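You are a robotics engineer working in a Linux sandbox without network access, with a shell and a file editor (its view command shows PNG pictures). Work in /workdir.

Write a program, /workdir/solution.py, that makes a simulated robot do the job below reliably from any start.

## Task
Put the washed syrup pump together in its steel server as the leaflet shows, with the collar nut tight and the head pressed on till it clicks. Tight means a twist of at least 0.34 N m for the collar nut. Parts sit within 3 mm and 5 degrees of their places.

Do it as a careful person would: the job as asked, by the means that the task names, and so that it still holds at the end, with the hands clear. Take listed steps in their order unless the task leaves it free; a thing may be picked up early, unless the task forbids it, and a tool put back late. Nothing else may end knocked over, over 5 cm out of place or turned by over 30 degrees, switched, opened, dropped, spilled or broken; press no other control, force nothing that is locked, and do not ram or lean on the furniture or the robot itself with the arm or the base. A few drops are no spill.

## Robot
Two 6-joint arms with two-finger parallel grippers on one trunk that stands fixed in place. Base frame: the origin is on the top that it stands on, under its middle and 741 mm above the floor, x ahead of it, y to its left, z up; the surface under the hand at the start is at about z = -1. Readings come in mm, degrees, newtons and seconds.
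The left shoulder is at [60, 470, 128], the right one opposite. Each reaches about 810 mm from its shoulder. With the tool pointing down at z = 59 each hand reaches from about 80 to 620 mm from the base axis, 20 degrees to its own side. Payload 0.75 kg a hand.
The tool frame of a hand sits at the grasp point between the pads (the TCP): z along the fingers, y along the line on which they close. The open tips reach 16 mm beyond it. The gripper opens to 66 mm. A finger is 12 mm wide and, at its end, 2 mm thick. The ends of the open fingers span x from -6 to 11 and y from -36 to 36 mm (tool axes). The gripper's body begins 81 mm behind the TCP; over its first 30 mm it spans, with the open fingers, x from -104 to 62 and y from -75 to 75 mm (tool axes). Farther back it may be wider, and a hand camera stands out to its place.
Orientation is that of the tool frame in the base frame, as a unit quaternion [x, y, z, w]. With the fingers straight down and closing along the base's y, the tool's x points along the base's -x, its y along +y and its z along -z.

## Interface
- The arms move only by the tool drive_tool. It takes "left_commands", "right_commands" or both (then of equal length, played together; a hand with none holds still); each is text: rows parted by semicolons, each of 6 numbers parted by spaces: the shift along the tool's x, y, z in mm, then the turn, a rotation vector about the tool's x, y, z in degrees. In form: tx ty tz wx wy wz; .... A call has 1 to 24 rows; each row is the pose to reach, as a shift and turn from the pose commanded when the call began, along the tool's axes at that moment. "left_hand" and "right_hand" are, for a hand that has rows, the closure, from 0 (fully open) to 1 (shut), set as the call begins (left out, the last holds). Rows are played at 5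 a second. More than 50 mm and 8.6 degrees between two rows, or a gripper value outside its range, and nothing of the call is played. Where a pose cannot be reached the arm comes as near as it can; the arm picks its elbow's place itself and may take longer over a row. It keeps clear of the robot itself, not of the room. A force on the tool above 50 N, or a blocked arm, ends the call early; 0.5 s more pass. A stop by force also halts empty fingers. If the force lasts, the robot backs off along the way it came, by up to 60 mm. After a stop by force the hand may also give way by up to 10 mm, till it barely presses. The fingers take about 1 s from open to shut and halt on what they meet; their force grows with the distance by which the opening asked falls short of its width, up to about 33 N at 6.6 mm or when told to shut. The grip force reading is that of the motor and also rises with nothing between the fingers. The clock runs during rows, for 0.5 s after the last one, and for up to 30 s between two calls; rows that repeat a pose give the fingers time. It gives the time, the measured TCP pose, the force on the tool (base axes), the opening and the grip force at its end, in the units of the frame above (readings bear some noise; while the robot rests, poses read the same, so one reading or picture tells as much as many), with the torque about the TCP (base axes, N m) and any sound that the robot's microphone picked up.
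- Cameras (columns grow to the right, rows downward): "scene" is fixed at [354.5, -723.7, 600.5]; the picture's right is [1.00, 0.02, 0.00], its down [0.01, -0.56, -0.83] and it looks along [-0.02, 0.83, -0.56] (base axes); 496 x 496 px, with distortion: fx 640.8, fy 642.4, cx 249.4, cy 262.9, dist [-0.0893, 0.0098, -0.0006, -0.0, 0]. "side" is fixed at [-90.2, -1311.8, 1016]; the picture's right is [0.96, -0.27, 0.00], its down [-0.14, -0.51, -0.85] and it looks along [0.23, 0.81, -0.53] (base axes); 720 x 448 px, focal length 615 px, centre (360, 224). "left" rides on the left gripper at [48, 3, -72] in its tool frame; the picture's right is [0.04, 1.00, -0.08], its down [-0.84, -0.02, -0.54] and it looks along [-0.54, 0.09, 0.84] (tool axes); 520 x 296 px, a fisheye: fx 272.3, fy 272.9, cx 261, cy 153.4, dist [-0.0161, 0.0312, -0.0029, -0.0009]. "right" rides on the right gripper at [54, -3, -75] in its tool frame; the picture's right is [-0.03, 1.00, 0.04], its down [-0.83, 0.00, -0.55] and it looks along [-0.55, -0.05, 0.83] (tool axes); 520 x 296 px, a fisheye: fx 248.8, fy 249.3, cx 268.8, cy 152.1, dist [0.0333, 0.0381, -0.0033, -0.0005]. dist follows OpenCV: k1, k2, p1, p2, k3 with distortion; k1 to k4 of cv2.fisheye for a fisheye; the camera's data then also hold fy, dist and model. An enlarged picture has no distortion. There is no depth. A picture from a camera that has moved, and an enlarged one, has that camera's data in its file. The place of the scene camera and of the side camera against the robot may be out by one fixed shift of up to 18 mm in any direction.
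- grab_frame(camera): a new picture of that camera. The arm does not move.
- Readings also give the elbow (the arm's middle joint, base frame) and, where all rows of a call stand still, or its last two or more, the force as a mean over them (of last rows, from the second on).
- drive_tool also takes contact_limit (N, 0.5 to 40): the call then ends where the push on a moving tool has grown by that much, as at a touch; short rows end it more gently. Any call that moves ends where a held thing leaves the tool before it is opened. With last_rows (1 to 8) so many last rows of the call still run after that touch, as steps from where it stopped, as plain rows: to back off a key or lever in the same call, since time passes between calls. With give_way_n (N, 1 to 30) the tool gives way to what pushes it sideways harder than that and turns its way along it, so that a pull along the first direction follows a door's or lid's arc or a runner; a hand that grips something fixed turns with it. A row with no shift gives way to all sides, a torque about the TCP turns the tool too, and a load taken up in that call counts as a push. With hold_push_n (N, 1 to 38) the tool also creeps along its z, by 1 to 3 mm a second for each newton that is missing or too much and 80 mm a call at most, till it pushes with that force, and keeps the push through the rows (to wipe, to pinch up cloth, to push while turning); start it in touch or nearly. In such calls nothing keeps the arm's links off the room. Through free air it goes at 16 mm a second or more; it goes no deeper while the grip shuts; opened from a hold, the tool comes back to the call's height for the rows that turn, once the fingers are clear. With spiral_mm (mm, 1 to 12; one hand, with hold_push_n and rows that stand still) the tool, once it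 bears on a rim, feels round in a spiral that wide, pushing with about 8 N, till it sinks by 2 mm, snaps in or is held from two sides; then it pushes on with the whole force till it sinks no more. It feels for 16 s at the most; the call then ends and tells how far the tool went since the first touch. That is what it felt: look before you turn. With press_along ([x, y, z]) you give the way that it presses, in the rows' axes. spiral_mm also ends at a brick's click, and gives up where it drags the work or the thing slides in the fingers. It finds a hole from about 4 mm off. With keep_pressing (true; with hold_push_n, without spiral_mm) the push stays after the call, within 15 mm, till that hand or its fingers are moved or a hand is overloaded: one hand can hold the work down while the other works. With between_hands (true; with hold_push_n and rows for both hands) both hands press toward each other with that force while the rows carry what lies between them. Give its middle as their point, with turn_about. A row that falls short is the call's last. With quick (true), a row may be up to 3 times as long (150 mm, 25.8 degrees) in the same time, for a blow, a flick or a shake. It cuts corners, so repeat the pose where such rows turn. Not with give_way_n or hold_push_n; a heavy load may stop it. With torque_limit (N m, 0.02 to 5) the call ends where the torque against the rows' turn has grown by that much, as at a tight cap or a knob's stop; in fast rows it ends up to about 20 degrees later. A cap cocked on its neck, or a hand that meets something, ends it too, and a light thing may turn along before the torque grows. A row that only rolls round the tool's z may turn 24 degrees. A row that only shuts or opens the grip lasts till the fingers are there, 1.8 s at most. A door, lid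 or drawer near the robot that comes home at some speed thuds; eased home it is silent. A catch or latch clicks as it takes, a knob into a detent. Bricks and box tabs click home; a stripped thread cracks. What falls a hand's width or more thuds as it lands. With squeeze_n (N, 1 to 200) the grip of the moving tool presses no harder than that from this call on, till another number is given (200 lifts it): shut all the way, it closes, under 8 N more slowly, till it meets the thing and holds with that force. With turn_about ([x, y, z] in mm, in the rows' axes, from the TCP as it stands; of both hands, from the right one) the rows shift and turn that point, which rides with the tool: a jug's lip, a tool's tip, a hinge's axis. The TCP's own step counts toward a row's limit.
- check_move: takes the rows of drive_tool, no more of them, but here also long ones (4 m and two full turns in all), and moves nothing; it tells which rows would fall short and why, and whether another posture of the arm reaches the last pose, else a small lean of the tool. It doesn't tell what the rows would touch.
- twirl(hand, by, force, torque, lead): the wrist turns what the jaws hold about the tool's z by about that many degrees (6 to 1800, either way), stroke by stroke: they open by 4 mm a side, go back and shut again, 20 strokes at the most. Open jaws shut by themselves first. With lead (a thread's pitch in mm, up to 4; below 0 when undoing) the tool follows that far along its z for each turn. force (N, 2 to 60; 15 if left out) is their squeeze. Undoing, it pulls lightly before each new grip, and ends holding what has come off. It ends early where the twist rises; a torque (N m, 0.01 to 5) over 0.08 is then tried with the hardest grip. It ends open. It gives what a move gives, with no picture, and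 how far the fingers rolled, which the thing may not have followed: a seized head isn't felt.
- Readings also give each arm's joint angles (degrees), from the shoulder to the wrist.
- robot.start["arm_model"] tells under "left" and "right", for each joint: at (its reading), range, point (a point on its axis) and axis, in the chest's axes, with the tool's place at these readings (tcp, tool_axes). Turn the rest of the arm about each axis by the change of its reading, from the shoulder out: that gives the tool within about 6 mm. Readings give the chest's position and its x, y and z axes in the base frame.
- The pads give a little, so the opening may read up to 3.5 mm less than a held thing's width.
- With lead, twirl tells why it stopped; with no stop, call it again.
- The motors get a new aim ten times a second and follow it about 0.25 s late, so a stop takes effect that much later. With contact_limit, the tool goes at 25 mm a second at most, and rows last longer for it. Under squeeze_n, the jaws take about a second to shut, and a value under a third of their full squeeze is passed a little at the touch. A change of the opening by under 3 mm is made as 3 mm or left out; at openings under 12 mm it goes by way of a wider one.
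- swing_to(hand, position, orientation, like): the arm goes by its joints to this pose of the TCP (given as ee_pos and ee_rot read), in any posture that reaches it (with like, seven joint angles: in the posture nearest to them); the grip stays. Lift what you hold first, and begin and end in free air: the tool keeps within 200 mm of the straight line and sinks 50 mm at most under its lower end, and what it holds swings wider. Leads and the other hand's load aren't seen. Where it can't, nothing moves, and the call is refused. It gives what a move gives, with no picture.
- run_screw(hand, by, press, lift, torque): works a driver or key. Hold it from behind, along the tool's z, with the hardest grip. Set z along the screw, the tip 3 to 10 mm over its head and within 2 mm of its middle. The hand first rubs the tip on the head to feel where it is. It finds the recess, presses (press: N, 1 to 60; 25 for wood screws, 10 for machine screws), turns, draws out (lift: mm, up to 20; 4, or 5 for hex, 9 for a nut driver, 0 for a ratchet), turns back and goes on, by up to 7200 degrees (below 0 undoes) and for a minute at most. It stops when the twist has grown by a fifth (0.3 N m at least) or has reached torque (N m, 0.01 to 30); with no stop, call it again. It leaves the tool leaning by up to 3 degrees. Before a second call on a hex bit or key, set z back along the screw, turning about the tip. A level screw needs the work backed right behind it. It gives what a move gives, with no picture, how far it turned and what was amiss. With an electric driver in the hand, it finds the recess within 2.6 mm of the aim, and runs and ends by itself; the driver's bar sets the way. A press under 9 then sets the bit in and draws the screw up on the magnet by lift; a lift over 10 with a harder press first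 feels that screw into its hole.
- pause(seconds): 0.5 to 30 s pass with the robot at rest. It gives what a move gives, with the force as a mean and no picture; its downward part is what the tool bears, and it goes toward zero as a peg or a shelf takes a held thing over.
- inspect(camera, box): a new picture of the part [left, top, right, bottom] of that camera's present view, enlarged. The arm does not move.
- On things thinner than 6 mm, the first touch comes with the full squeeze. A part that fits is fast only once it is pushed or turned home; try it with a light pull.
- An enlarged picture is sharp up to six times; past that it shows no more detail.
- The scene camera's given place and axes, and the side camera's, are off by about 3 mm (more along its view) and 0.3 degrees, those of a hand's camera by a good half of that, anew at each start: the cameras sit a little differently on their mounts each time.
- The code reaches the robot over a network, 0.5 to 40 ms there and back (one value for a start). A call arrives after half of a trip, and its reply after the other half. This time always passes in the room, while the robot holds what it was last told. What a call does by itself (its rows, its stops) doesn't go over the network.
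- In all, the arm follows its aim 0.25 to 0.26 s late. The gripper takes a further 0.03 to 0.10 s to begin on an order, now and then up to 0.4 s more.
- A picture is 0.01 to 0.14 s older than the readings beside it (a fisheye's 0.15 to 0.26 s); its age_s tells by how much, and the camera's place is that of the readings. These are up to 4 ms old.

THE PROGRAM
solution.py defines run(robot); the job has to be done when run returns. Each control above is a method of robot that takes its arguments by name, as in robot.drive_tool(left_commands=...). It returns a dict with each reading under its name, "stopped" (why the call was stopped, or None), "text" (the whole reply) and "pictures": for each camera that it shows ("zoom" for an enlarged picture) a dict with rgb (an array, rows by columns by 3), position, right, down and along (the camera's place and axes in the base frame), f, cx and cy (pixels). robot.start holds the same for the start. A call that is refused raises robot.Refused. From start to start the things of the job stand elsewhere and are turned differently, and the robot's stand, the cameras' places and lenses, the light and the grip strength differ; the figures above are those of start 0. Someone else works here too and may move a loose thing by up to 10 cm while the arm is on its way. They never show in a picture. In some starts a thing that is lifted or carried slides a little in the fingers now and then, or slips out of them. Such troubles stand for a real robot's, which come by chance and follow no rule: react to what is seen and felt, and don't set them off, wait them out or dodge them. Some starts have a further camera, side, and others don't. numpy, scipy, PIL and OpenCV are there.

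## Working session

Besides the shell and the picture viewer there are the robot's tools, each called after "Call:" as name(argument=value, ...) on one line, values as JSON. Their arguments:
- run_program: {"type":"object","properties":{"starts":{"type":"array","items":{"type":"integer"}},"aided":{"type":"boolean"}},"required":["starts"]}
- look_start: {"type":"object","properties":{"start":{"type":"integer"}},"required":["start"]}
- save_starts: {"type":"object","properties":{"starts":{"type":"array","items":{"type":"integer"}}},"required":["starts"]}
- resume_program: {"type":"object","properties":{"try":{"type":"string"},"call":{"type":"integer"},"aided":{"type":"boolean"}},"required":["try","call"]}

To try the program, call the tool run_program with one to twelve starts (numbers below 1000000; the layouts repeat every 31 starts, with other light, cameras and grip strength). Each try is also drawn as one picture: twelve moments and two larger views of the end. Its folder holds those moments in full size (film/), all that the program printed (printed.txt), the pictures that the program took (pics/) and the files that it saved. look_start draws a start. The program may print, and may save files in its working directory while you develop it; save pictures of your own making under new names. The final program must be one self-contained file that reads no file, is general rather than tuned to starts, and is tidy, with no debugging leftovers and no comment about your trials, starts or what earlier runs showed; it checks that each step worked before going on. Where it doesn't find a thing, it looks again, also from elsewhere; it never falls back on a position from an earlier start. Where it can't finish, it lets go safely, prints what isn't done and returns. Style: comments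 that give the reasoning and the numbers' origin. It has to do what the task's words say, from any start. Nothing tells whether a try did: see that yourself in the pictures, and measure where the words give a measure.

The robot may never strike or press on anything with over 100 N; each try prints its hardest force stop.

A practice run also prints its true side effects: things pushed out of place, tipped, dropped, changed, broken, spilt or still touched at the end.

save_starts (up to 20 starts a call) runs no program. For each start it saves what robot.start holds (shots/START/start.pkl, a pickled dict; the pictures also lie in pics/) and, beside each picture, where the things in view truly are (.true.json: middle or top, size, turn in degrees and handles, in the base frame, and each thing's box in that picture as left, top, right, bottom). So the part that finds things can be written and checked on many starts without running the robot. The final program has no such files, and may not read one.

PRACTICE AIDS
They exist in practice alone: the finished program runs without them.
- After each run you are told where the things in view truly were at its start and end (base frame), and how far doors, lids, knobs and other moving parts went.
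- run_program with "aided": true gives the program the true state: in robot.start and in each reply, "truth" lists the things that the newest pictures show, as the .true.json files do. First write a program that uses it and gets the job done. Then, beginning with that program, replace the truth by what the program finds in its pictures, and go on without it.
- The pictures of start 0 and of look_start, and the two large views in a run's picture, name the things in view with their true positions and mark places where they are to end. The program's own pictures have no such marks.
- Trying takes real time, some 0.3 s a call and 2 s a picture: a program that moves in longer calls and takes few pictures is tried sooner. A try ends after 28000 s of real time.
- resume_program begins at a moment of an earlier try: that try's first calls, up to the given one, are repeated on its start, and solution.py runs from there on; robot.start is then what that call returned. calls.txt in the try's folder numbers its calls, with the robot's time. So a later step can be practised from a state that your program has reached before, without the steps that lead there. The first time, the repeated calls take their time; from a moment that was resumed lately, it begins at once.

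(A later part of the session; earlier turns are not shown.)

```bash
cd /workdir && ls && wc -l src/*.py && cat src/p1_base.py && cat src/p4_arms.py
```

```text
__pycache__
build.py
core.py
devtail.py
dv.py
e1.py
e10.py
e11.py
e12.py
e2.py
e3.py
e4.py
e5.py
e6.py
e7.py
e8.py
e9.py
ed.py
full.py
geo.pkl
geo0.py
lib0.py
m.png
m0.png
m10.png
m2.png
m3.png
mock.py
mon.sh
mon.txt
mont.py
old_devtail.py
old_p7.py
pics
plot.py
poses.pkl
replay.py
rp.py
runs
sh.py
shots
solution.py
src
src_v1
src_v2
src_v3
start0
t1.py
t10.py
t11.py
t12.py
t13.py
t14.py
t15.py
t16.py
t17.py
t18.py
t19.py
t2.py
t20.py
t21.py
t22.py
t23.py
t24.py
t25.py
t26.py
t27.py
t28.py
t29.py
t3.py
t30.py
t31.py
t32.py
t33.py
t34.py
t35.py
t36.py
t37.py
t38.py
t4.py
t5.py
t6.py
t7.py
t8.py
t9.py
tt.py
tune.py
   295 src/p1_base.py
   230 src/p2_shapes.py
   335 src/p3_filter.py
   176 src/p4_arms.py
   411 src/p5_plan.py
   300 src/p6_find.py
   636 src/p7_job.py
  2383 total
"""Assemble the syrup pump in its server, in the leaflet's order.

The arms read their pose some millimetres and degrees wrong, while the parts fit with under a
millimetre of play. So one Kalman filter holds the parts' places together with the errors of
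arms and cameras, and every picture corrects it by laying the parts' known outlines on the
picture's edges. Moves are planned against that map and servoed joint by joint.

Units are mm, degrees and newtons. A pose is a 4 x 4 matrix in the base frame.
"""
import contextlib
import itertools

import cv2
import numpy as np
from scipy.ndimage import distance_transform_edt, map_coordinates
from scipy.spatial import ConvexHull
from scipy.spatial.transform import Rotation

HANDS = ("left", "right")
UP = np.array([0.0, 0.0, 1.0])
norm = np.linalg.norm


class Trouble(Exception):
    """A step did not work out. The caller looks again and retries."""


class GiveUp(Exception):
    """The job cannot be finished."""


class Bump(Trouble):
    """A hand met something where the map has free air."""


class NoWay(Trouble):
    """The map shows no clear way for a hand."""


class Lost(Trouble):
    """A part does not show where the map has it."""

    def __init__(self, name):
        super().__init__(f"the {name} is not where it was")
        self.name = name


# ---------------------------------------------------------------------------------------------
# Geometry
# ---------------------------------------------------------------------------------------------

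def rot_y(angle):
    c, s = np.cos(np.radians(angle)), np.sin(np.radians(angle))
    return np.array([[c, 0, s], [0, 1, 0], [-s, 0, c]])


def rot_z(angle):
    c, s = np.cos(np.radians(angle)), np.sin(np.radians(angle))
    return np.array([[c, -s, 0], [s, c, 0], [0, 0, 1]])


def turn(vector):
    """Rotation matrix of a rotation vector."""
    return cv2.Rodrigues(np.radians(np.asarray(vector, float)))[0]


def turn_of(matrix):
    """Rotation vector of a rotation matrix."""
    return np.degrees(Rotation.from_matrix(matrix[:3, :3]).as_rotvec())


def frame(rotation=np.eye(3), position=(0, 0, 0)):
    pose = np.eye(4)
    pose[:3, :3], pose[:3, 3] = rotation, position
    return pose


def inverse(pose):
    return frame(pose[:3, :3].T, -pose[:3, :3].T @ pose[:3, 3])


def apply(pose, points):
    return np.asarray(points, float) @ pose[:3, :3].T + pose[:3, 3]


def shifted(pose, shift):
    return frame(pose[:3, :3], pose[:3, 3] + shift)


def nudged(pose, step):
    """The pose shifted by step[:3] and turned about its own origin by step[3:6]."""
    return frame(turn(step[3:6]) @ pose[:3, :3], pose[:3, 3] + step[:3])


def step_between(start, end):
    """The step for which nudged(start, step) is end."""
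    return np.r_[end[:3, 3] - start[:3, 3], turn_of(end[:3, :3] @ start[:3, :3].T)]


def unit(vectors):
    return vectors / (norm(vectors, axis=-1, keepdims=True) + 1e-12)


def heading(vector):
    return np.degrees(np.arctan2(vector[1], vector[0]))


def wrap(angle, period=360):
    return (angle + period / 2) % period - period / 2


def tilt_of(pose):
    return np.degrees(np.arccos(np.clip(pose[2, 2], -1, 1)))


def circle(radius, z=0.0, count=24):
    angle = np.arange(count) * 2 * np.pi / count
    return np.c_[radius * np.cos(angle), radius * np.sin(angle), np.full(count, z)]


def table_grid(low, high, spacing, z):
    """Points of a level grid, indexed by x and then y."""
    axes = (np.arange(a, b, spacing) for a, b in zip(low, high))
    return np.stack(np.meshgrid(*axes, z, indexing="ij"), -1)[:, :, 0]


def pointing_down(yaw, lean=0.0):
    """Tool axes with a level closing line. The camera looks toward the heading yaw, and the
    fingers swing that way by lean."""
    return rot_z(yaw) @ rot_y(180 - lean)


# ---------------------------------------------------------------------------------------------
# Arm kinematics (lengths and ranges as in robot.start["arm_model"])
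# ---------------------------------------------------------------------------------------------

SHOULDER = {"left": np.array([60.0, 470.0, 128.0]), "right": np.array([60.0, -470.0, 128.0])}
UPPER_ARM, FOREARM, WRIST_TO_TCP = np.array([60.0, 0.0, 300.0]), 300.0, 199.8
UPPER_ARM_SKEW = np.degrees(np.arctan2(UPPER_ARM[0], UPPER_ARM[2]))
# The ranges, less room for the friction lead. The elbow also keeps off its stretched pose
# (11 degrees) and the wrist off its straight one, where small shifts need large turns.
JOINT_LOW = np.array([-170, -98, 24, -120, 15, -170])
JOINT_HIGH = np.array([170, 65, 165, 120, 121, 170])


def arm_points(hand, q):
    """Elbow, wrist and tool pose at the joint angles q, counted as for the right arm."""
    axes = rot_z(q[0]) @ rot_y(q[1])
    elbow = SHOULDER[hand] + axes @ UPPER_ARM
    axes = axes @ rot_y(q[2])
    wrist = elbow + FOREARM * axes[:, 2]
    axes = axes @ rot_z(q[3]) @ rot_y(q[4]) @ rot_z(q[5])
    return elbow, wrist, frame(axes, wrist + WRIST_TO_TCP * axes[:, 2])


def forward(hand, q):
    return arm_points(hand, q)[2]


def joints_for(hand, pose):
    """Joint angles with the elbow up and the wrist bent down; beyond reach, the stretched arm."""
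    wrist = pose[:3, 3] - WRIST_TO_TCP * pose[:3, 2] - SHOULDER[hand]
    upper = norm(UPPER_ARM)
    cosine = np.clip((wrist @ wrist - upper ** 2 - FOREARM ** 2) / (2 * upper * FOREARM), -1, 1)
    bend = np.arccos(cosine)
    slope = np.arctan2(norm(wrist[:2]), wrist[2]) - np.arctan2(FOREARM * np.sin(bend),
                                                               upper + FOREARM * cosine)
    waist = heading(wrist)
    shoulder, elbow = np.degrees(slope) - UPPER_ARM_SKEW, np.degrees(bend) + UPPER_ARM_SKEW
    rest = (rot_z(waist) @ rot_y(shoulder + elbow)).T @ pose[:3, :3]
    return np.array([waist, shoulder, elbow, heading(rest[:, 2]), tilt_of(rest),
                     heading((-rest[2, 0], rest[2, 1]))])


def in_range(q):
    """Whether these joints, counted from the waist on, are within their ranges."""
    return bool(np.all((q > JOINT_LOW[:len(q)]) & (q < JOINT_HIGH[:len(q)])))


def shoulder_load(q, weight):
    """Gravity's torque on the shoulder (N m) with this weight in the hand, for links of 2.2 kg in all.

    The shoulder lifts briskly up to about 9, and only at a creep by 10.9.
    """
    levers = np.sin(np.radians([q[1] + UPPER_ARM_SKEW, q[1] + q[2], q[1] + q[2] + q[4]]))
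    return levers @ ((6.1, 3.44, 0.77) + weight * np.array([norm(UPPER_ARM), FOREARM, WRIST_TO_TCP]) / 1000)


def weight_of(name):
    return 3.0 if name == "lid" else 0.5 if name else 0.0


def read_pose(reply, hand):
    return frame(Rotation.from_quat(reply[hand + "_ee_rot"]).as_matrix(), reply[hand + "_ee_pos"])


# ---------------------------------------------------------------------------------------------
# Pictures
# ---------------------------------------------------------------------------------------------

class Picture:
    """One picture with its lens, and its edges sorted by direction.

    A hand's picture keeps the joint readings q that it was taken at; without, it rides with the hand.
    """

    DIRECTIONS = 8

    def __init__(self, camera, data, q=None):
        self.camera, self.data, self.q, self.rgb = camera, data, q, np.asarray(data["rgb"])
        axes = np.array([data["right"], data["down"], data["along"]]).T
        self.given = frame(Rotation.from_matrix(axes).as_matrix(), data["position"])
        self.size = np.array(self.rgb.shape[1::-1])
        # Lifting the dark tones gives the black nut's edges as much weight as the white parts'.
        self.smooth = cv2.GaussianBlur(255 * (self.rgb.astype(np.float32) / 255) ** 0.75, (0, 0), 0.8)
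        self._edges = self._distances = None

    def project(self, points):
        """Pixels of points in the camera's frame; those behind it land far outside."""
        x, y, z = np.moveaxis(points, -1, 0)
        data = self.data
        if data.get("model") == "fisheye":
            radius = np.hypot(x, y) + 1e-9
            angle = np.arctan2(radius, z)
            gain = angle * np.polyval([*data["dist"][::-1], 1], np.minimum(angle, 1.4) ** 2) / radius
            a, b = x * gain, y * gain
        else:
            a, b = x / np.maximum(z, 1), y / np.maximum(z, 1)
            if data.get("dist") is not None:
                k1, k2, p1, p2, k3 = data["dist"]
                r2 = np.minimum(a * a + b * b, 1)
                gain = 1 + r2 * (k1 + r2 * (k2 + r2 * k3))
                a, b = (a * gain + 2 * p1 * a * b + p2 * (r2 + 2 * a * a),
                        b * gain + p1 * (r2 + 2 * b * b) + 2 * p2 * a * b)
        pixels = np.stack([data["f"] * a + data["cx"], data.get("fy", data["f"]) * b + data["cy"]], -1)
        return np.where(z[..., None] > 1, pixels - 0.5, -1e4)   # cx, cy count from the first pixel's corner

    def holds(self, pixels, border=3):
        return np.all((pixels >= border) & (pixels <= self.size - 1 - border), axis=-1)

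    def lookup(self, layer, pixels):
        """Values of a picture-sized array at the nearest pixels."""
        at = np.clip(np.rint(pixels), 0, self.size - 1).astype(np.int32)
        return layer[at[..., 1], at[..., 0]]

    def normals(self, points, tangents):
        along = self.project(points + 0.05 * tangents) - self.project(points)
        return unit(along[:, ::-1] * (1, -1))

    @property
    def edges(self):
        """Canny edges of the strongest colour channel: mask, direction, least slope that counts."""
        if self._edges is None:
            dx, dy = (cv2.Sobel(self.smooth, cv2.CV_32F, *order) for order in ((1, 0), (0, 1)))
            channel = np.argmax(dx * dx + dy * dy, axis=2)[..., None]
            dx, dy = (np.take_along_axis(d, channel, 2)[..., 0] for d in (dx, dy))
            # Most of a picture is plain, so a low percentile of the slope measures its grain.
            least = max(14.0, 2.6 * np.percentile(np.hypot(dx, dy), 25))
            mask = cv2.Canny(dx.astype(np.int16), dy.astype(np.int16), least, 2 * least, L2gradient=True)
            self._edges = mask > 0, np.degrees(np.arctan2(dy, dx)), least / 8   # Sobel's gain is 8
        return self._edges

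    def edge_distance(self, pixels, normals):
        """Distance from each pixel to the nearest edge that runs about the same way."""
        sector = 180 / self.DIRECTIONS
        if self._distances is None:
            mask, direction, _ = self.edges
            self._distances = np.stack([
                cv2.distanceTransform(np.uint8(~(mask & (abs(wrap(direction - k * sector, 180)) < sector))),
                                      cv2.DIST_L2, 3) for k in range(self.DIRECTIONS)], -1).clip(0, self.size[0])
        layer = np.rint(heading(normals.T) / sector).astype(int) % self.DIRECTIONS
        at = np.clip(np.rint(pixels), 0, self.size - 1).astype(np.int32)
        return self._distances[at[..., 1], at[..., 0], layer]

    def nearest_edge(self, pixels, normals, reach):
        """Offset along each normal to the likeliest edge within reach, and whether there is one."""
        offsets = np.arange(-reach - 1.5, reach + 1.51, 0.5)
        line = (pixels[:, None] + offsets[:, None] * normals[:, None]).astype(np.float32)
        side = (normals[:, None, ::-1] * (1, -1)).astype(np.float32)

        def colours(at):
            return cv2.remap(self.smooth, at, None, cv2.INTER_LINEAR, borderMode=cv2.BORDER_REPLICATE)

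        before, on, after = colours(line - side), colours(line), colours(line + side)
        mean = (before + on + after) / 3
        slope = abs(mean[:, 4:] - mean[:, :-4]).max(axis=2) / 2
        askew = abs(after - before)[:, 2:-2].max(axis=2) / 2
        offsets, middle = offsets[3:-3], slope[:, 1:-1]
        peak = ((middle > slope[:, :-2]) & (middle >= slope[:, 2:]) & (middle > self.edges[2])
                & (askew[:, 1:-1] < 0.6 * middle))
        merit = peak * middle ** 0.4 * np.exp(-(offsets / reach) ** 2)
        row, best = np.arange(len(pixels)), merit.argmax(axis=1)
        a, b, c = (slope[row, best + k] for k in range(3))
        fraction = np.clip(0.5 * (a - c) / np.minimum(a - 2 * b + c, -1e-6), -1, 1)
        return offsets[best] + 0.5 * fraction, merit[row, best] > 0


# ---------------------------------------------------------------------------------------------
# Driving the soft arms
# ---------------------------------------------------------------------------------------------

def between(start, end, shift, angle):
    """Even poses on the straight way from start (left out) to end, with steps no larger than these."""
    step = step_between(start, end)
    count = max(1, int(np.ceil(max(norm(step[:3]) / shift, norm(step[3:]) / angle))))
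    return [nudged(start, step * k / count) for k in range(1, count + 1)]


class Arm:
    """One arm. Its joints stick, so each is commanded ahead of its goal by what it takes to slide."""

    # From commanded less read angles: half the width of each joint's dead band, and the scatter
    # of where it comes to rest after sliding on, or back.
    BAND = np.array([0.08, 0.75, 0.3, 0.12, 0.2, 0.18])
    SCATTER_ON = np.array([0.08, 0.12, 0.14, 0.14, 0.15, 0.18])
    SCATTER_BACK = np.array([0.11, 0.28, 0.2, 0.17, 0.2, 0.24])

    def __init__(self, robot, scene, hand):
        self.robot, self.scene, self.hand = robot, scene, hand
        self.bias, self.way = np.zeros((2, 6)), np.zeros(6)
        self.reply, self.heard = robot.start, []
        self.command = forward(hand, self.q + self.lead(self.q, self.way))

    @property
    def q(self):
        return self.scene.q[self.hand]

    @property
    def pose(self):
        return self.scene.tool(self.hand)

    @property
    def opening(self):
        return self.scene.opening[self.hand]

    @property
    def yaw(self):
        return heading(self.pose[:, 1]) - 90

    @property
    def push(self):
        """The downward push of the tool. Friction adds about 3 N to it on the way down."""
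        return self.reply[self.hand + "_force"][2]

    @property
    def twist(self):
        """The torque against a clockwise turn, seen from above."""
        return self.reply[self.hand + "_moment"][2]

    def lead(self, q, way):
        """Command less reading of joints that slide that way. Shoulder and elbow also sag."""
        load = np.sin(np.radians(q[1] + UPPER_ARM_SKEW))
        return (self.bias[0] + np.array([0, -0.75 - load, -0.4, 0, 0, 0])
                + way * (self.bias[1] + self.BAND + np.array([0, 0.4 * load, 0, 0, 0, 0])))

    def note(self, reply):
        self.reply = reply
        self.heard.append(str(reply.get("heard")))
        for hand in HANDS:
            self.scene.opening[hand] = reply[hand + "_opening"]
            self.scene.moved(hand, joints_for(hand, read_pose(reply, hand)))

    def play(self, commands, **options):
        """Drive through these commanded poses. Tells why it was stopped, if it was."""
        commands = [row for pair in itertools.pairwise([self.command, *commands]) for row in between(*pair, 48, 8.2)]
        for first in range(0, len(commands), 24):   # a call takes 24 rows, each up to 50 mm and 8.6 degrees
            back = inverse(self.command)
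            rows = [np.r_[(back @ pose)[:3, 3], turn_of(back @ pose)] for pose in commands[first:first + 24]]
            text = "; ".join(" ".join(f"{value:.3f}" for value in row) for row in rows)
            self.note(self.robot.drive_tool(**{self.hand + "_commands": text}, **options))
            self.command = commands[first + len(rows) - 1]
            if self.reply["stopped"]:
                # The reading then counts as the command, and the robot keeps up the sag's lead itself.
                self.command = forward(self.hand, self.q)
                self.bias[0] -= self.lead(self.q, 0)
                break
        return self.reply["stopped"]

    def paced(self, path):
        """More rows where the shoulder lifts a long lever. If it lagged behind the elbow, the tool would dive."""
        weight = weight_of(self.scene.held_by(self.hand))
        for last, q in itertools.pairwise([self.q, *path]):
            most = max(0.8, 2 * (10.4 - shoulder_load(last, weight)))
            yield from np.linspace(last, q, int(max(0, last[1] - q[1]) / most) + 2)[1:]

    def follow(self, path, free=True, rest=3, **options):
        """Go through these joint readings, one a row. In free air, learn the friction from it.

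        Some rows of rest follow, since the arm trails by 0.25 s and a picture is as old again.
        """
        way, lead = self.way, joints_for(self.hand, self.command) - self.q
        commands, last, driven = [], self.q, np.zeros(6, bool)
        for q in self.paced(path):
            slides = abs(q - last) > 0.02
            way = np.where(slides, np.sign(q - last), way)
            lead = np.where(slides, self.lead(q, way), lead)
            last, driven = np.where(slides, q, last), driven | slides
            commands.append(forward(self.hand, last + lead))
        stopped = self.play(commands + commands[-1:] * rest, **options)
        # In free air, friction makes the readings show up to 15 N and 0.3 N m.
        felt = max(norm(self.reply[self.hand + "_force"]) / 15, norm(self.reply[self.hand + "_moment"]) / 0.35)
        if free and (stopped or felt > 1.5):
            raise Bump(f"the {self.hand} hand met something")
        if free and felt < 1:
            miss = driven * np.clip(last - self.q, -1.5, 1.5)
            widen = 0.15 * miss * way * (way * self.way < 0)
            self.bias = self.bias + [0.55 * miss - widen * way, widen]
        self.way = way
        return stopped

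    def glide(self, goal, step=35, **options):
        """Move the tool straight to a true pose."""
        return self.follow([self.scene.joints_at(self.hand, pose) for pose in between(self.pose, goal, step, 7)],
                           **options)

    def grip(self, opening, force=200):
        """Open or shut the fingers. They take a second, and up to 0.5 s to begin."""
        closure = float(np.clip(1 - opening / FULL_OPENING, 0, 1))
        self.play([self.command] * 5, squeeze_n=force, **{self.hand + "_hand": closure})

    def press(self, goal, force, until=lambda: False):
        """Feel down to the goal in small steps. Tells whether that force stopped it on the way."""
        whole, firm = step_between(goal, self.pose), 0
        for _ in range(70):
            lack, left = force - self.push, self.pose[2, 3] - goal[2, 3]
            firm = firm + 1 if lack < 0 else 0
            if firm == 2 or left < 0.7 or until():
                break
            # The soft arm veers and tips under load, so half of that is taken back each time.
            # It also yields to side forces, or it would wind up against a bore that guides it.
            step = 0.5 * step_between(self.pose, nudged(goal, whole * min(1, left / whole[2])))
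            step[:2] += 0.1 * np.array(self.reply[self.hand + "_force"][:2])
            step[2] = -np.clip(min(lack / 2, left), 1, 5 if left > 20 else 3.5)
            if self.play([nudged(self.command, step)] * 2):
                raise Trouble(self.reply["stopped"])
        return firm == 2

    def relax(self):
        """Stay in place, without pressing."""
        self.play([forward(self.hand, self.q + self.lead(self.q, 0))] * 2)
        self.way = np.zeros(6)

    def best_step(self, goal, point, slack):
        """Joint readings that bring a point of the tool nearest to where it is at the goal.

        Slack holds the errors in shift and turn that weigh the same. A joint that moves adds its
        scatter and one that rests adds none, so only those move that are worth it.
        """
        at = frame(position=point)
        now = self.pose @ at
        error = step_between(now, goal @ at) / slack
        rates = np.array([step_between(now, self.scene.tool(self.hand, self.q + 0.01 * one) @ at)
                          for one in np.eye(6)]).T / 0.01 / np.c_[slack]
        steps = []
        for moving in list(itertools.product((False, True), repeat=6))[1:]:
            step = np.linalg.lstsq(rates * moving, error, rcond=None)[0] * moving
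            scatter = moving * np.where(step * self.way < 0, self.SCATTER_BACK, self.SCATTER_ON)
            steps.append((norm(rates @ step - error) ** 2 + 0.5 * norm(rates * scatter) ** 2, step))
        return self.q + min(steps, key=lambda pair: pair[0])[1]

    def miss(self, goal, point):
        at = frame(position=point)
        return step_between(goal @ at, self.pose @ at)

    def settle(self, goal, point, slack, tries=8):
        """Inch to the goal until the point is within the slack. Tells whether it got there."""
        for _ in range(tries):
            if norm(self.miss(goal, point) / slack) < 1:
                return True
            self.follow([self.best_step(goal, point, slack)])
        return norm(self.miss(goal, point) / slack) < 1
```

```bash
cd /workdir && sed -n 1,330p src/p7_job.py
```

```text
# ---------------------------------------------------------------------------------------------
# The job
# ---------------------------------------------------------------------------------------------

class Job:
    """Finds, takes and seats the parts one by one, and checks each before the next."""

    # Tool places (x, y, yaw, lean) of the left hand whose views cover its half of the table twice.
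    LOOKOUTS = ((220, 380, -10, -6), (340, 400, -90, -15), (400, 250, -60, 20), (330, 150, -90, 8), (200, 200, 0, -6))
    ATTEMPTS = 8
    TIGHT = 0.52      # N m as read: the 0.34 asked, up to 0.1 of friction in the wrist, and a margin
    NUT_HOME = 19.2   # the tight nut's height on the lid

    def __init__(self, robot):
        self.scene = Scene(robot.start)
        self.arms = {hand: Arm(robot, self.scene, hand) for hand in HANDS}
        self.plan, self.eyes = Planner(self.scene), Eyes(robot, self.scene)
        self.arm = self.arms["left"]   # the one at work; the other is parked
        self.fastened = set()          # the nut once it is tight, the head once it has clicked

    # ----- moving -----

    def travel(self, arm, goal):
        legs = self.plan.route(arm.hand, goal)
        for leg in legs:
            if leg is legs[-1] or norm(step_between(arm.pose, leg[-1])) > 3:
                arm.follow([self.scene.joints_at(arm.hand, pose) for pose in leg], rest=3 if leg is legs[-1] else 1)

    def park(self, arm):
        side = np.sign(SHOULDER[arm.hand][1])
        pose = frame(pointing_down(side * 25, 10), SHOULDER[arm.hand] + (220, side * 100, 170))
        if norm(step_between(arm.pose, pose)) > 20:
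            self.travel(arm, pose)

    def use(self, hand):
        if self.arm.hand != hand:
            self.park(self.arm)
        self.arm = self.arms[hand]
        return self.arm

    def rise(self, arm, top, more=25):
        """Lift the fingertips straight up past a height, and then as much more as the reach allows."""
        clear = top + 6 - apply(arm.pose, finger_points(arm.opening))[:, 2].min()
        if clear > 0:
            arm.glide(shifted(arm.pose, clear * UP), step=12)
        arm.glide(self.plan.within_reach(arm.hand, shifted(arm.pose, more * UP)), step=20)

    # ----- finding -----

    def views(self, height=335):
        """Views of the whole table: the scene camera's, and those of the empty hands."""
        yield self.eyes.view("scene")
        for hand in HANDS:
            if not self.scene.held_by(hand):
                arm, side = self.use(hand), np.sign(SHOULDER[hand][1])
                arm.grip(FULL_OPENING)
                for x, y, yaw, lean in self.LOOKOUTS:
                    lookout = frame(pointing_down(side * yaw, lean), (x, side * y, height))
                    if self.plan.room(hand, lookout, FULL_OPENING) > 0:
                        with contextlib.suppress(NoWay):
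                            self.travel(arm, self.plan.within_reach(hand, lookout))
                            yield self.eyes.view(hand)

    def survey(self):
        """Map the parts and all else on the table."""
        for hand in HANDS:
            self.park(self.use(hand))
        missing, views = [name for name in PARTS if name not in self.scene.parent], []
        for view in self.views():
            self.eyes.search(view, missing)
            views.append(view)
        self.plan.clutter = Relief(self.scene, views)
        if "server" in missing:
            self.need("server")

    def wider_views(self):
        """Views for finding a part again: from where the hand is, from above that, from everywhere."""
        arm = self.arm
        yield self.eyes.view(arm.hand)
        yield self.eyes.view("scene")
        self.rise(arm, self.scene.table, max(0, 270 - arm.pose[2, 3]))
        if not self.scene.held_by(arm.hand):
            arm.grip(FULL_OPENING)
        yield self.eyes.view(arm.hand)
        self.park(arm)
        yield from self.views()
        yield from self.views(height=250)

    def find(self, name):
        """Search the table for a part. Tells whether it was found."""
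        if name != "server":   # the seats hang on the server, so it stays on the map till it is found anew
            self.scene.forget(name)
        missing = [name]
        for view in self.wider_views():
            self.eyes.search(view, missing)
            if not missing:
                self.plan.clutter.clear(self.scene)
                break
        return not missing

    def need(self, name):
        if not self.find(name):
            raise GiveUp(f"the {name} cannot be found")

    def behold(self, arm, name):
        if not self.eyes.look(arm.hand, name)[name]:
            raise Lost(name)

    def check_server(self, fits):
        if not self.eyes.server_stays(fits):
            raise Lost("server")

    def look_from(self, arm, point, overhead):
        pose = self.plan.viewpoint(arm.hand, point, overhead)
        if pose is not None:
            arm.grip(FULL_OPENING)
            self.travel(arm, pose)

    def overview(self, arm):
        """Go to where the whole server shows, and fit it with all that is in it."""
        stack = self.scene.stack("server")
        top = self.eyes.skin(*stack)[:, 2].max() - self.scene.table
        self.look_from(arm, self.scene.points("server", (top + SHAPES["server"].height) / 2 * UP), overhead=False)
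        self.check_server(self.eyes.look(arm.hand, *(name for name in stack if name in PLAIN_PARTS)))

    # ----- taking -----

    def holds(self, arm, name):
        """The soft pads make the opening read up to 3.5 mm less than the part's width."""
        return -4.5 < arm.opening - grasp_of(name).width * self.scene.scale < 2

    def entered(self, name):
        """Whether a part is some millimetres into its seat."""
        offset = self.scene.pose(name)[:3, 3] - self.plan.entry_place(name)
        return offset[2] < -3 and norm(offset[:2]) < 8 and (name != "lid" or tilt_of(self.scene.pose(name)) < 2.5)

    def close_on(self, name, arm, yaw, lean, at=(0, 0, 0)):
        """Shut the fingers on a part, over this point of its foot."""
        scene, plan, grasp = self.scene, self.plan, grasp_of(name)
        planned, pad = scene.pose(name)[:3, 3], (PAD_X, 0, grasp.depth)

        def goal(back=0.0):
            pose = plan.tool_at(name, scene.points(name, at), yaw, lean)
            return shifted(pose, -back * pose[:3, 2])

        def check():
            if name == "spring":   # its coils look alike, so a far picture may have got its turn wrong
                scene.loosen(name, [2, 2, 0, 0, 0, 90])
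            self.behold(arm, name)
            if norm(scene.pose(name)[:3, 3] - planned) > 12:
                raise Trouble(f"the {name} was moved")

        arm.grip(plan.opening_for(name))
        above = goal(plan.BACK_OFF + 30)
        self.travel(arm, plan.within_reach(arm.hand, shifted(above, max(0, 135 - above[2, 3]) * UP)))
        view = self.eyes.view(arm.hand)
        self.eyes.search(view, [])
        if view.picture.holds(scene.middle_in(view.picture, name)[0], 25):
            check()
        # Someone may move it while the hand comes, so the last look is from just above it.
        for back in (plan.BACK_OFF, 23):
            arm.glide(goal(back), step=25)
            check()
        arm.glide(goal(10), step=10)
        arm.settle(goal(5), pad, np.array([1.5, 1.5, 2, 2, 2, 3]), tries=3)
        arm.settle(goal(), pad, np.array([1.0, 1.0, 1.0, 2, 2, 3]), tries=5)
        arm.grip(0, grasp.force)
        if not self.holds(arm, name):
            raise Trouble(f"the fingers missed the {name}")

    def take(self, name, hand, yaw, lean):
        scene, arm, place = self.scene, self.use(hand), self.scene.pose(name)[:3, 3]
        try:
            self.close_on(name, arm, yaw, lean)
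        except Trouble:
            self.plan.failed.append((place, hand, yaw))
            raise
        held, middle = inverse(arm.pose) @ scene.pose(name), grasp_of(name).height * scene.scale * UP
        held[1, 3] -= apply(held, middle)[1]   # the fingers centre it
        scene.put(name, arm.hand, held, [1.2, 0.3, 1.2, 1.2, 2.5, 1.5], middle)
        if not self.entered(name):
            arm.glide(shifted(arm.pose, 30 * UP), step=12)
        self.behold(arm, name)

    def holding(self, name, place, yaw):
        """The tool's pose at which the part in the hand stands upright with its foot at the place."""
        held = self.scene.relative(name)
        up = held[:3, 2]   # in tool axes
        ahead = unit(np.cross((0, 1, 0), up))
        axes = rot_z(yaw) @ np.array([ahead, np.cross(up, ahead), up])
        return frame(axes, place - axes @ held[:3, 3])

    def lean_and_twist(self, name):
        """The tool's lean when the held part is upright, and the part's yaw less the tool's."""
        axes = self.holding(name, np.zeros(3), 0)[:3, :3]
        return np.degrees(np.arcsin(axes[0, 2])), heading(axes @ self.scene.relative(name)[:3, 0])

    def check_grip(self, arm, name):
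        self.eyes.doubt_grip(name)
        self.behold(arm, name)

    def set_down(self, name, arm):
        """Stand the held part on a free spot, for the other hand or for another grip."""
        scene = self.scene
        target = self.plan.spot_for(arm.hand, name, *self.lean_and_twist(name))
        if target is None:
            raise Trouble(f"no place to put the {name} down")
        spot, yaw = target
        self.travel(arm, self.holding(name, spot + 25 * UP, yaw))
        self.eyes.search(self.eyes.view(arm.hand), [])
        self.check_grip(arm, name)
        goal = self.holding(name, np.r_[spot[:2], scene.table], yaw)
        arm.glide(shifted(goal, 6 * UP), step=10)
        arm.settle(shifted(goal, 4 * UP), scene.relative(name)[:3, 3], np.array([3, 3, 2, 1, 1, 4.0]))
        arm.press(shifted(goal, -4 * UP), 7)
        arm.relax()
        pose = scene.pose(name)
        arm.grip(self.plan.opening_for(name))
        scene.put(name, "table", frame(rot_z(heading(pose[:, 0])), (*pose[:2, 3], 0)), [2, 2, 0, 0, 0, 3])
        self.rise(arm, scene.table + shape_of(name).height)
        self.behold(arm, name)

    def choose_ball(self):
        """The balls are alike. The one that is harder to get at waits till the table is clearer."""
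        if (self.scene.parent.get("inlet ball", "table") == "table"
                and self.plan.grip_cost("outlet ball") < self.plan.grip_cost("inlet ball") - 0.5):
            self.scene.swap("inlet ball", "outlet ball")

    def drag_server(self):
        """If the server shuts a part in, drag it aside while it is empty. Pushed higher up, it would tip."""
        scene, shift = self.scene, self.plan.server_shift()
        if shift is None:
            return
        _, hand, *way = self.plan.wall_grip(shift)
        arm = self.use(hand)
        self.close_on("server", arm, *way)
        start = arm.pose
        arm.glide(shifted(start, shift), step=4, free=False)
        arm.press(shifted(arm.pose, -10 * UP), 5)
        arm.relax()
        scene.nominal["server"] = shifted(scene.nominal["server"], (arm.pose - start)[:3, 3] * (1, 1, 0))
        scene.shaken(4)
        arm.grip(self.plan.opening_for("server"))
        self.rise(arm, scene.table + SHAPES["server"].height)
        self.overview(arm)

    def make_room(self, name):
        """Free a part that is hemmed in, by putting its neighbour elsewhere."""
        blocker = self.plan.blocker(name)
        way = blocker and self.plan.relay(blocker)
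        if way:
            self.take(blocker, *way)
            self.set_down(blocker, self.arm)

    def fetch(self, name):
        """Get a part into a hand that can seat it."""
        if self.scene.held_by(self.arm.hand) not in (None, name):
            self.set_down(self.scene.held_by(self.arm.hand), self.arm)
        if name in ("lid", "inlet ball") and self.scene.parent.get(name) not in HANDS:
            self.choose_ball()
        if self.scene.stack("server") == ["server"] and not self.scene.held_by(self.arm.hand):
            self.drag_server()
        for _ in range(4):
            if name not in self.scene.parent:
                self.need(name)
            if self.scene.parent[name] == "table" and self.plan.grip_cost(name) == 10:
                self.make_room(name)
            if self.scene.parent[name] not in HANDS:
                way = self.plan.direct(name) or self.plan.relay(name)
                if way is None:
                    raise GiveUp(f"no hand can bring the {name} to the server")
                self.take(name, *way)
            if self.entered(name) or self.plan.place_yaw(self.arm.hand, name, *self.lean_and_twist(name))[0] < np.inf:
                return
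            self.set_down(name, self.arm)
        raise Trouble(f"no grip on the {name} suits its seat")

    # ----- seating -----

    def aim(self, name, place, yaw):
        """Like holding, but lid and spout are also turned square to the server."""
        square = wrap(heading(self.scene.pose("server")[:, 0]) - self.lean_and_twist(name)[1] - yaw, 90)
        return self.holding(name, place, yaw + square * (name in ("lid", "head")))

    def check_mouth(self, arm, name):
        """See the held part and the mouth in one picture, so that the arm's error drops out.

        The lid hides its mouth; there the other parts on the table serve as landmarks.
        """
        mouth = SEATS[name].mouth
        if name == "lid":
            fits = self.eyes.see_all(self.eyes.view(arm.hand).picture, [name])
        else:
            skin = shape_of(mouth).skin
            top = self.scene.points(mouth, skin[skin[:, 2] > skin[:, 2].max() - 25])
            fits = self.eyes.look(arm.hand, name, mouth, points=np.vstack([self.eyes.skin(name), top]), margin=14)
            self.check_server(fits)
        if not fits[name]:
            raise Lost(name)

    def bring(self, name, arm):
        """Carry the held part over its seat, by way of a place nearby from which the mouth shows well."""
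        plan, seat, hand = self.plan, SEATS[name], arm.hand
        yaw = plan.place_yaw(hand, name, *self.lean_and_twist(name))[1]

        def above(height):
            return self.aim(name, plan.entry_place(name, height + seat.lip), yaw)

        poses = [plan.within_reach(hand, shifted(above(22), rot_z(yaw) @ (ahead, aside, 0)))
                 for ahead in (-70, -40, -15, 12, 35) for aside in (0, -20, 20, -45, 45, -75, 75, -105, 105)]
        seen = np.array([self.eyes.top_seen(hand, pose, seat.mouth) for pose in poses])
        costs = [plan.carry_cost(hand, pose) + norm(step_between(above(22), pose)) / 45 for pose in poses]
        self.travel(arm, poses[np.argmin(costs - 6 * seen / max(seen.max(), 1))])
        self.scene.shaken()
        self.check_grip(arm, name)
        self.eyes.see_all(self.eyes.view(hand).picture, [seat.mouth])
        if name == "lid":
            self.behold(arm, "server")
        else:
            self.check_mouth(arm, name)
        if norm(step_between(arm.pose, above(22))) > 45:
            arm.glide(above(22), step=15)
        arm.glide(above(12), step=15)
        if seat.lip:
            self.check_mouth(arm, name)
        return yaw

    def enter(self, name, arm):
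```

```bash
cd /workdir && sed -n 330,640p src/p7_job.py
```

```text
    def enter(self, name, arm):
        """Line the held part up and lower it into its seat. If it lands on the rim, try beside."""
        plan, seat, yaw = self.plan, SEATS[name], self.bring(name, arm)
        slack = seat.slack * np.array([1, 1, 3, 2, 2, 2 if name in ("lid", "head") else 10])
        lowest = (plan.release_place(name) - plan.entry_place(name))[2]
        asides, nudge = [np.zeros(3), *circle(1.3, 0, 6)], np.zeros(3)
        while asides:
            aside = asides.pop(0)

            def goal(height):
                return self.aim(name, plan.entry_place(name, max(height, lowest)) + aside, yaw)

            arm.glide(goal(5), step=10)
            for looks in range(4):
                self.eyes.doubt_grip(name, 0.2)
                self.check_mouth(arm, name)
                lip = apply(self.scene.relative(name), seat.lip * UP)
                miss = arm.miss(goal(3), lip)
                if norm(miss) > 12:
                    raise Trouble(f"the {name} has shifted")
                if looks and norm(miss / slack) < 1.3:
                    break
                arm.settle(goal(3), lip, slack)
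            if lowest > 0:
                return
            if arm.glide(goal(-4), step=4, free=False):
                raise Trouble(arm.reply["stopped"])
            if not arm.press(goal(-5), seat.force) or name == "plunger":   # its seal drags from 4.7 mm on
                self.eyes.doubt_grip(name)   # on the rim it may have tipped or slid in the fingers instead
                self.check_mouth(arm, name)
                if self.entered(name):
                    return
            nudge += arm.reply[arm.hand + "_force"]   # the rim's chamfer pushes toward the middle
            asides.sort(key=lambda aside: -aside @ nudge)
            self.scene.shaken()
            self.eyes.doubt_grip(name)
        raise Trouble(f"the {name} does not go in")

    def left_in_seat(self, name):
        """Put a part on the map where it stays when let go: the plunger and the head stick, the others drop."""
        scene, seat = self.scene, SEATS[name]
        held = inverse(scene.pose(seat.parent)) @ scene.pose(name)
        height = held[2, 3] / scene.scale
        height = max(seat.rest, height) if name in STICKING else min(seat.rest, height + 1)
        scene.put(name, seat.parent, frame(rot_z(heading(held[:, 0])), height * UP), [0.5, 0.5, 2, 1.2, 1.2, 2])
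        scene.shaken()

    def press_plunger(self, arm):
        """Its seal drags with up to 28 N all the way down; the spring then stops it short."""
        goal = self.aim("plunger", self.plan.release_place("plunger"), arm.yaw)
        arm.press(shifted(goal, 6 * UP), 36)
        arm.press(goal, np.clip(arm.push + 9, 18, 38))
        arm.relax()
        self.eyes.doubt_grip("plunger")
        self.eyes.look(arm.hand, "plunger")

    def seat(self, name, arm):
        arm.heard.clear()
        if not self.entered(name):
            self.enter(name, arm)
        if name == "head":
            self.press_head(arm)
        elif name == "plunger":
            self.press_plunger(arm)
        elif arm.press(self.aim(name, self.plan.release_place(name), arm.yaw), SEATS[name].force):
            arm.relax()
        elif name == "lid":   # it is pushed past its seat, so something has to be felt there
            raise Lost("server")
        if not self.holds(arm, name):
            raise Trouble(f"the {name} slipped out")
        self.left_in_seat(name)
        # The fingertips are inside the bore when they let the first ball go.
        arm.grip(20 if name == "inlet ball" else self.plan.opening_for(name))
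        if name == "nut":
            self.tighten(arm)
        self.rise(arm, self.eyes.skin(*self.scene.stack("server"))[:, 2].max())

    def measure(self, name, arm):
        """Look for a part in its seat, from a better place if need be. Tells whether it shows there."""
        if name in FAINT_PARTS:
            self.look_from(arm, self.plan.entry_place(name), overhead=True)
            self.scene.loosen(name, [1, 1, 0, 0, 0, 90])
            fits = self.eyes.look(arm.hand, name, SEATS[name].mouth)
            self.check_server(fits)
            return bool(fits[name])
        self.eyes.see_all(self.eyes.view(arm.hand).picture)
        if name != "nut" and self.eyes.look(arm.hand, name)[name].sure:   # the nut may have turned the server
            return True
        if name in STICKING:
            self.scene.loosen(name, [0, 0, 15, 0, 0, 0])
        self.overview(arm)
        return bool(self.eyes.look(arm.hand, name)[name])

    def check_seat(self, name, arm):
        scene, seat, expected = self.scene, SEATS[name], self.scene.relative(name)
        if not self.measure(name, arm) and not self.find(name):
            # It was let go in its seat, so glare or a dark bore may hide it.
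            print(f"The {name} shows neither in its seat nor on the table; it is taken to be in.")
            scene.put(name, seat.parent, expected, [1, 1, 1, 0, 0, 0])
        if name in STICKING and scene.parent[name] == seat.parent and self.stands_proud(name):
            self.press_on_top(name, self.use(arm.hand))
            self.measure(name, arm)
        if name in scene.PLAY and self.seated(name):
            scene.pin(name, self.NUT_HOME if name == "nut" else seat.rest)

    def stands_proud(self, name):
        """Whether a part in the server is not all the way down. One that is shows within 1.5 mm."""
        if name == "head":
            return name not in self.fastened or self.scene.pose(name)[2, 3] > self.plan.head_place()[2] + 2.3
        return self.scene.relative(name)[2, 3] > SEATS[name].rest + 2.3

    def seated(self, name):
        """Whether a part sits in its place. The head shows the plunger's play most, so it decides on that."""
        scene = self.scene
        if scene.parent.get(name) != SEATS[name].parent or name == "nut" and name not in self.fastened:
            return False
        if name in FAINT_PARTS:
            return True
        pose = scene.pose(name)
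        if name == "head":
            askew = wrap(heading(pose[:, 0]) - heading(scene.pose("server")[:, 0]), 90)
            true = norm((pose[:3, 3] - self.plan.head_place())[:2]) < 2 and np.hypot(tilt_of(pose), askew) < 3
        else:
            true = norm(scene.relative(name)[:2, 3]) < 3 and tilt_of(pose) < (2.5 if name == "lid" else 5)
        return true and not self.stands_proud(name)

    # ----- the nut -----

    def swing(self, arm, by, step, sink=0.0):
        """Joint readings that turn the tool about the neck's axis."""
        axis, start = frame(position=self.scene.points("lid", 30 * UP)), arm.pose
        poses = [axis @ frame(rot_z(by * share), -sink * share * UP) @ inverse(axis) @ start
                 for share in np.linspace(0, 1, int(abs(by) / step) + 2)[1:]]
        return [self.scene.joints_at(arm.hand, pose) for pose in poses]

    def swing_open(self, arm, yaw):
        outward = heading(arm.pose[:3, 3] - SHOULDER[arm.hand])
        arm.grip(FULL_OPENING)
        arm.follow(self.swing(arm, wrap(yaw - outward) - wrap(arm.yaw - outward), 8))

    def regrip_nut(self, arm, yaw, lean):
        self.swing_open(arm, yaw)
        self.scene.shaken()
        self.scene.loosen("nut", [0.1, 0.1, 1, 0.2, 0.2, 0])
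        self.check_server(self.eyes.look(arm.hand, "nut", margin=40))
        arm.settle(self.plan.tool_at("nut", self.scene.pose("nut")[:3, 3], yaw, lean),
                   (PAD_X, 0, GRASPS["nut"].depth), np.array([0.8, 0.8, 1.5, 1, 1, 5]))
        arm.grip(0)

    def run_down(self, arm, by, easy):
        """Turn the nut on by one stroke. Tells whether the twist rose over those read while it ran easily.

        That is checked every 32 degrees, since on a slippery table the server turns along from 0.2 N m on.
        """
        path = self.swing(arm, -by, 4, sink=0.3 + 2 * by / 360)
        for first in range(0, len(path), 8):
            stopped = arm.follow(path[first:first + 8], free=False, rest=2, torque_limit=0.2)
            if stopped or arm.twist > np.median(easy) + 0.14:
                self.scene.loosen("server", [1, 1, 0, 0, 0, 10])
                return True
            easy.append(arm.twist)
        return False

    def twist_home(self, arm):
        """Wind up the soft wrist step by step, till three readings in a row make it tight.

        Pressing down keeps the server from turning along, so the push grows while the twist does not.
        """
        top, twists = arm.pose[2, 3], [0, 0, 0]
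        arm.press(shifted(arm.pose, -4 * UP), 10)
        axis = arm.command @ inverse(arm.pose) @ frame(position=self.scene.points("lid", 30 * UP))
        while len(twists) < 28 and np.mean(twists[-3:]) < self.TIGHT:
            push, by = np.clip(2 * len(twists), 13, 26), -1.5 * (twists[-1] < self.TIGHT + 0.02)
            sink = np.clip((push - arm.push) / 4, -1, 2) * (top - arm.pose[2, 3] < 5)
            arm.play([axis @ frame(rot_z(by), -sink * UP) @ inverse(axis) @ arm.command] * 3)
            twists.append(arm.twist)
        arm.relax()
        self.scene.loosen("server", [1, 1, 0, 0, 0, len(twists) / 1.5])
        return np.mean(twists[-3:]) >= self.TIGHT

    def tighten(self, arm):
        """Run the nut down its thread (pitch 2 mm, about three turns) and twist it tight."""
        came, came_yaw, easy = arm.pose, arm.yaw, [0.1]
        lean, first, last = self.plan.stroke(arm.hand)
        for _ in range(int(6 * 360 / (first - last))):
            self.regrip_nut(arm, first, lean)
            if self.run_down(arm, first - last, easy):
                self.regrip_nut(arm, min(first, (first + last) / 2 + 20), lean)
                # The joints' friction can end a stroke too. The thread ends 5 mm below its start.
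                if self.scene.relative("nut")[2, 3] < SEATS["nut"].rest - 3.5 and self.twist_home(arm):
                    self.fastened.add("nut")
                    break
        self.swing_open(arm, came_yaw)
        arm.glide(frame(came[:3, :3], arm.pose[:3, 3] + 5 * UP))

    # ----- the head -----

    def clicked(self, arm):
        if any("snap" in sound or "click" in sound for sound in arm.heard):
            self.fastened.add("head")
        return "head" in self.fastened

    def press_head(self, arm):
        """Push the held head on till it clicks, then centre it, since the plunger has play."""
        goal = self.aim("head", self.plan.head_place() - 5 * UP, arm.yaw)
        if not self.clicked(arm):
            arm.press(goal, 33, lambda: self.clicked(arm))
            arm.relax()
        self.check_grip(arm, "head")
        self.eyes.see_all(self.eyes.view(arm.hand).picture)
        if self.clicked(arm):
            place = np.r_[self.plan.head_place()[:2], self.scene.pose("head")[2, 3] - 0.5]
            arm.glide(self.aim("head", place, arm.yaw), free=False)

    def press_on_top(self, name, arm):
        """Where the pads slide before a part is home, press it with the fingertips.

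        They stand 13 mm apart, so that they bear on the hollow plunger's rim.
        """
        scene, outward = self.scene, heading(self.scene.pose(name)[:3, 3] - SHOULDER[arm.hand])

        def touch(lean, above):
            axes = pointing_down(outward, lean)
            return frame(axes, scene.points(name, (shape_of(name).height + above) * UP) - axes @ (PAD_X, 0, TIP_Z))

        lean = min(self.plan.LEANS, key=lambda lean: self.plan.strain(arm.hand, [touch(lean, 25)]) + lean / 20)
        arm.grip(13)
        self.travel(arm, touch(lean, 25))
        self.behold(arm, name)
        arm.glide(touch(lean, 6), step=10)
        arm.settle(touch(lean, 4), (PAD_X, 0, TIP_Z), np.array([1, 1, 2, 3, 3, 5.0]))
        way, awaited = scene.relative(name)[2, 3] - SEATS[name].rest, name == "head" and not self.clicked(arm)
        arm.press(touch(lean, -way - 8), 38, lambda: awaited and self.clicked(arm))
        arm.relax()
        if name == "head":
            self.clicked(arm)
        scene.put(name, SEATS[name].parent, shifted(scene.relative(name), -way * UP), [0.5, 0.5, 3, 1.2, 1.2, 2])
        scene.shaken()
        self.rise(arm, touch(lean, 0)[2, 3])
        arm.grip(FULL_OPENING)

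    # ----- the whole -----

    def recover(self, trouble):
        """Get the hand clear after a trouble, and bring the map up to date."""
        scene, arm = self.scene, self.arm
        arm.relax()
        arm.play([arm.command] * 4)   # time for the fingers to shut, if the part has left them
        name = scene.held_by(arm.hand)
        if name and self.entered(name) and (name in STICKING or not self.holds(arm, name)):
            self.left_in_seat(name)   # a pull on what sticks would lift the pump out
        elif name and not self.holds(arm, name):
            scene.forget(name)
        if not scene.held_by(arm.hand):
            arm.grip(min(FULL_OPENING, arm.opening + 18 * (not isinstance(trouble, Bump))))
        self.rise(arm, scene.table, 50)
        if isinstance(trouble, Bump):
            self.need("server")
        elif isinstance(trouble, Lost) and scene.parent.get(trouble.name) not in HANDS:
            self.need(trouble.name)

    def install(self, name):
        if not self.seated(name):
            self.fetch(name)
            self.seat(name, self.arm)
        self.check_seat(name, self.arm)
        if not self.seated(name):
            raise Trouble(f"the {name} does not sit right")

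    def persist(self, step, *arguments):
        """Do a step, and after a trouble again from where things stand then."""
        trouble = None
        for _ in range(self.ATTEMPTS):
            try:
                if trouble:
                    self.recover(trouble)
                return step(*arguments)
            except Trouble as new:
                trouble = new
        raise GiveUp(trouble)

    def leave(self):
        """Stand what is still in the hand on the table, unless it is in its seat, and park."""
        arm, name = self.arm, self.scene.held_by(self.arm.hand)
        arm.relax()
        if name and not self.entered(name):
            self.set_down(name, arm)
        else:
            self.scene.forget(name)
            arm.grip(min(FULL_OPENING, arm.opening + 18))
            self.rise(arm, self.scene.table, 60)
        self.park(arm)


def run(robot):
    job, todo = Job(robot), list(PARTS[1:])
    try:
        job.persist(job.survey)
        while todo:
            job.persist(job.install, todo[0])
            todo.pop(0)
    except (GiveUp, robot.Refused) as trouble:
        print(f"Not done: {', '.join(todo)} ({trouble}).")
    try:
        job.leave()
    except (Trouble, robot.Refused) as trouble:
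        print(f"The hand is not parked ({trouble}).")
```

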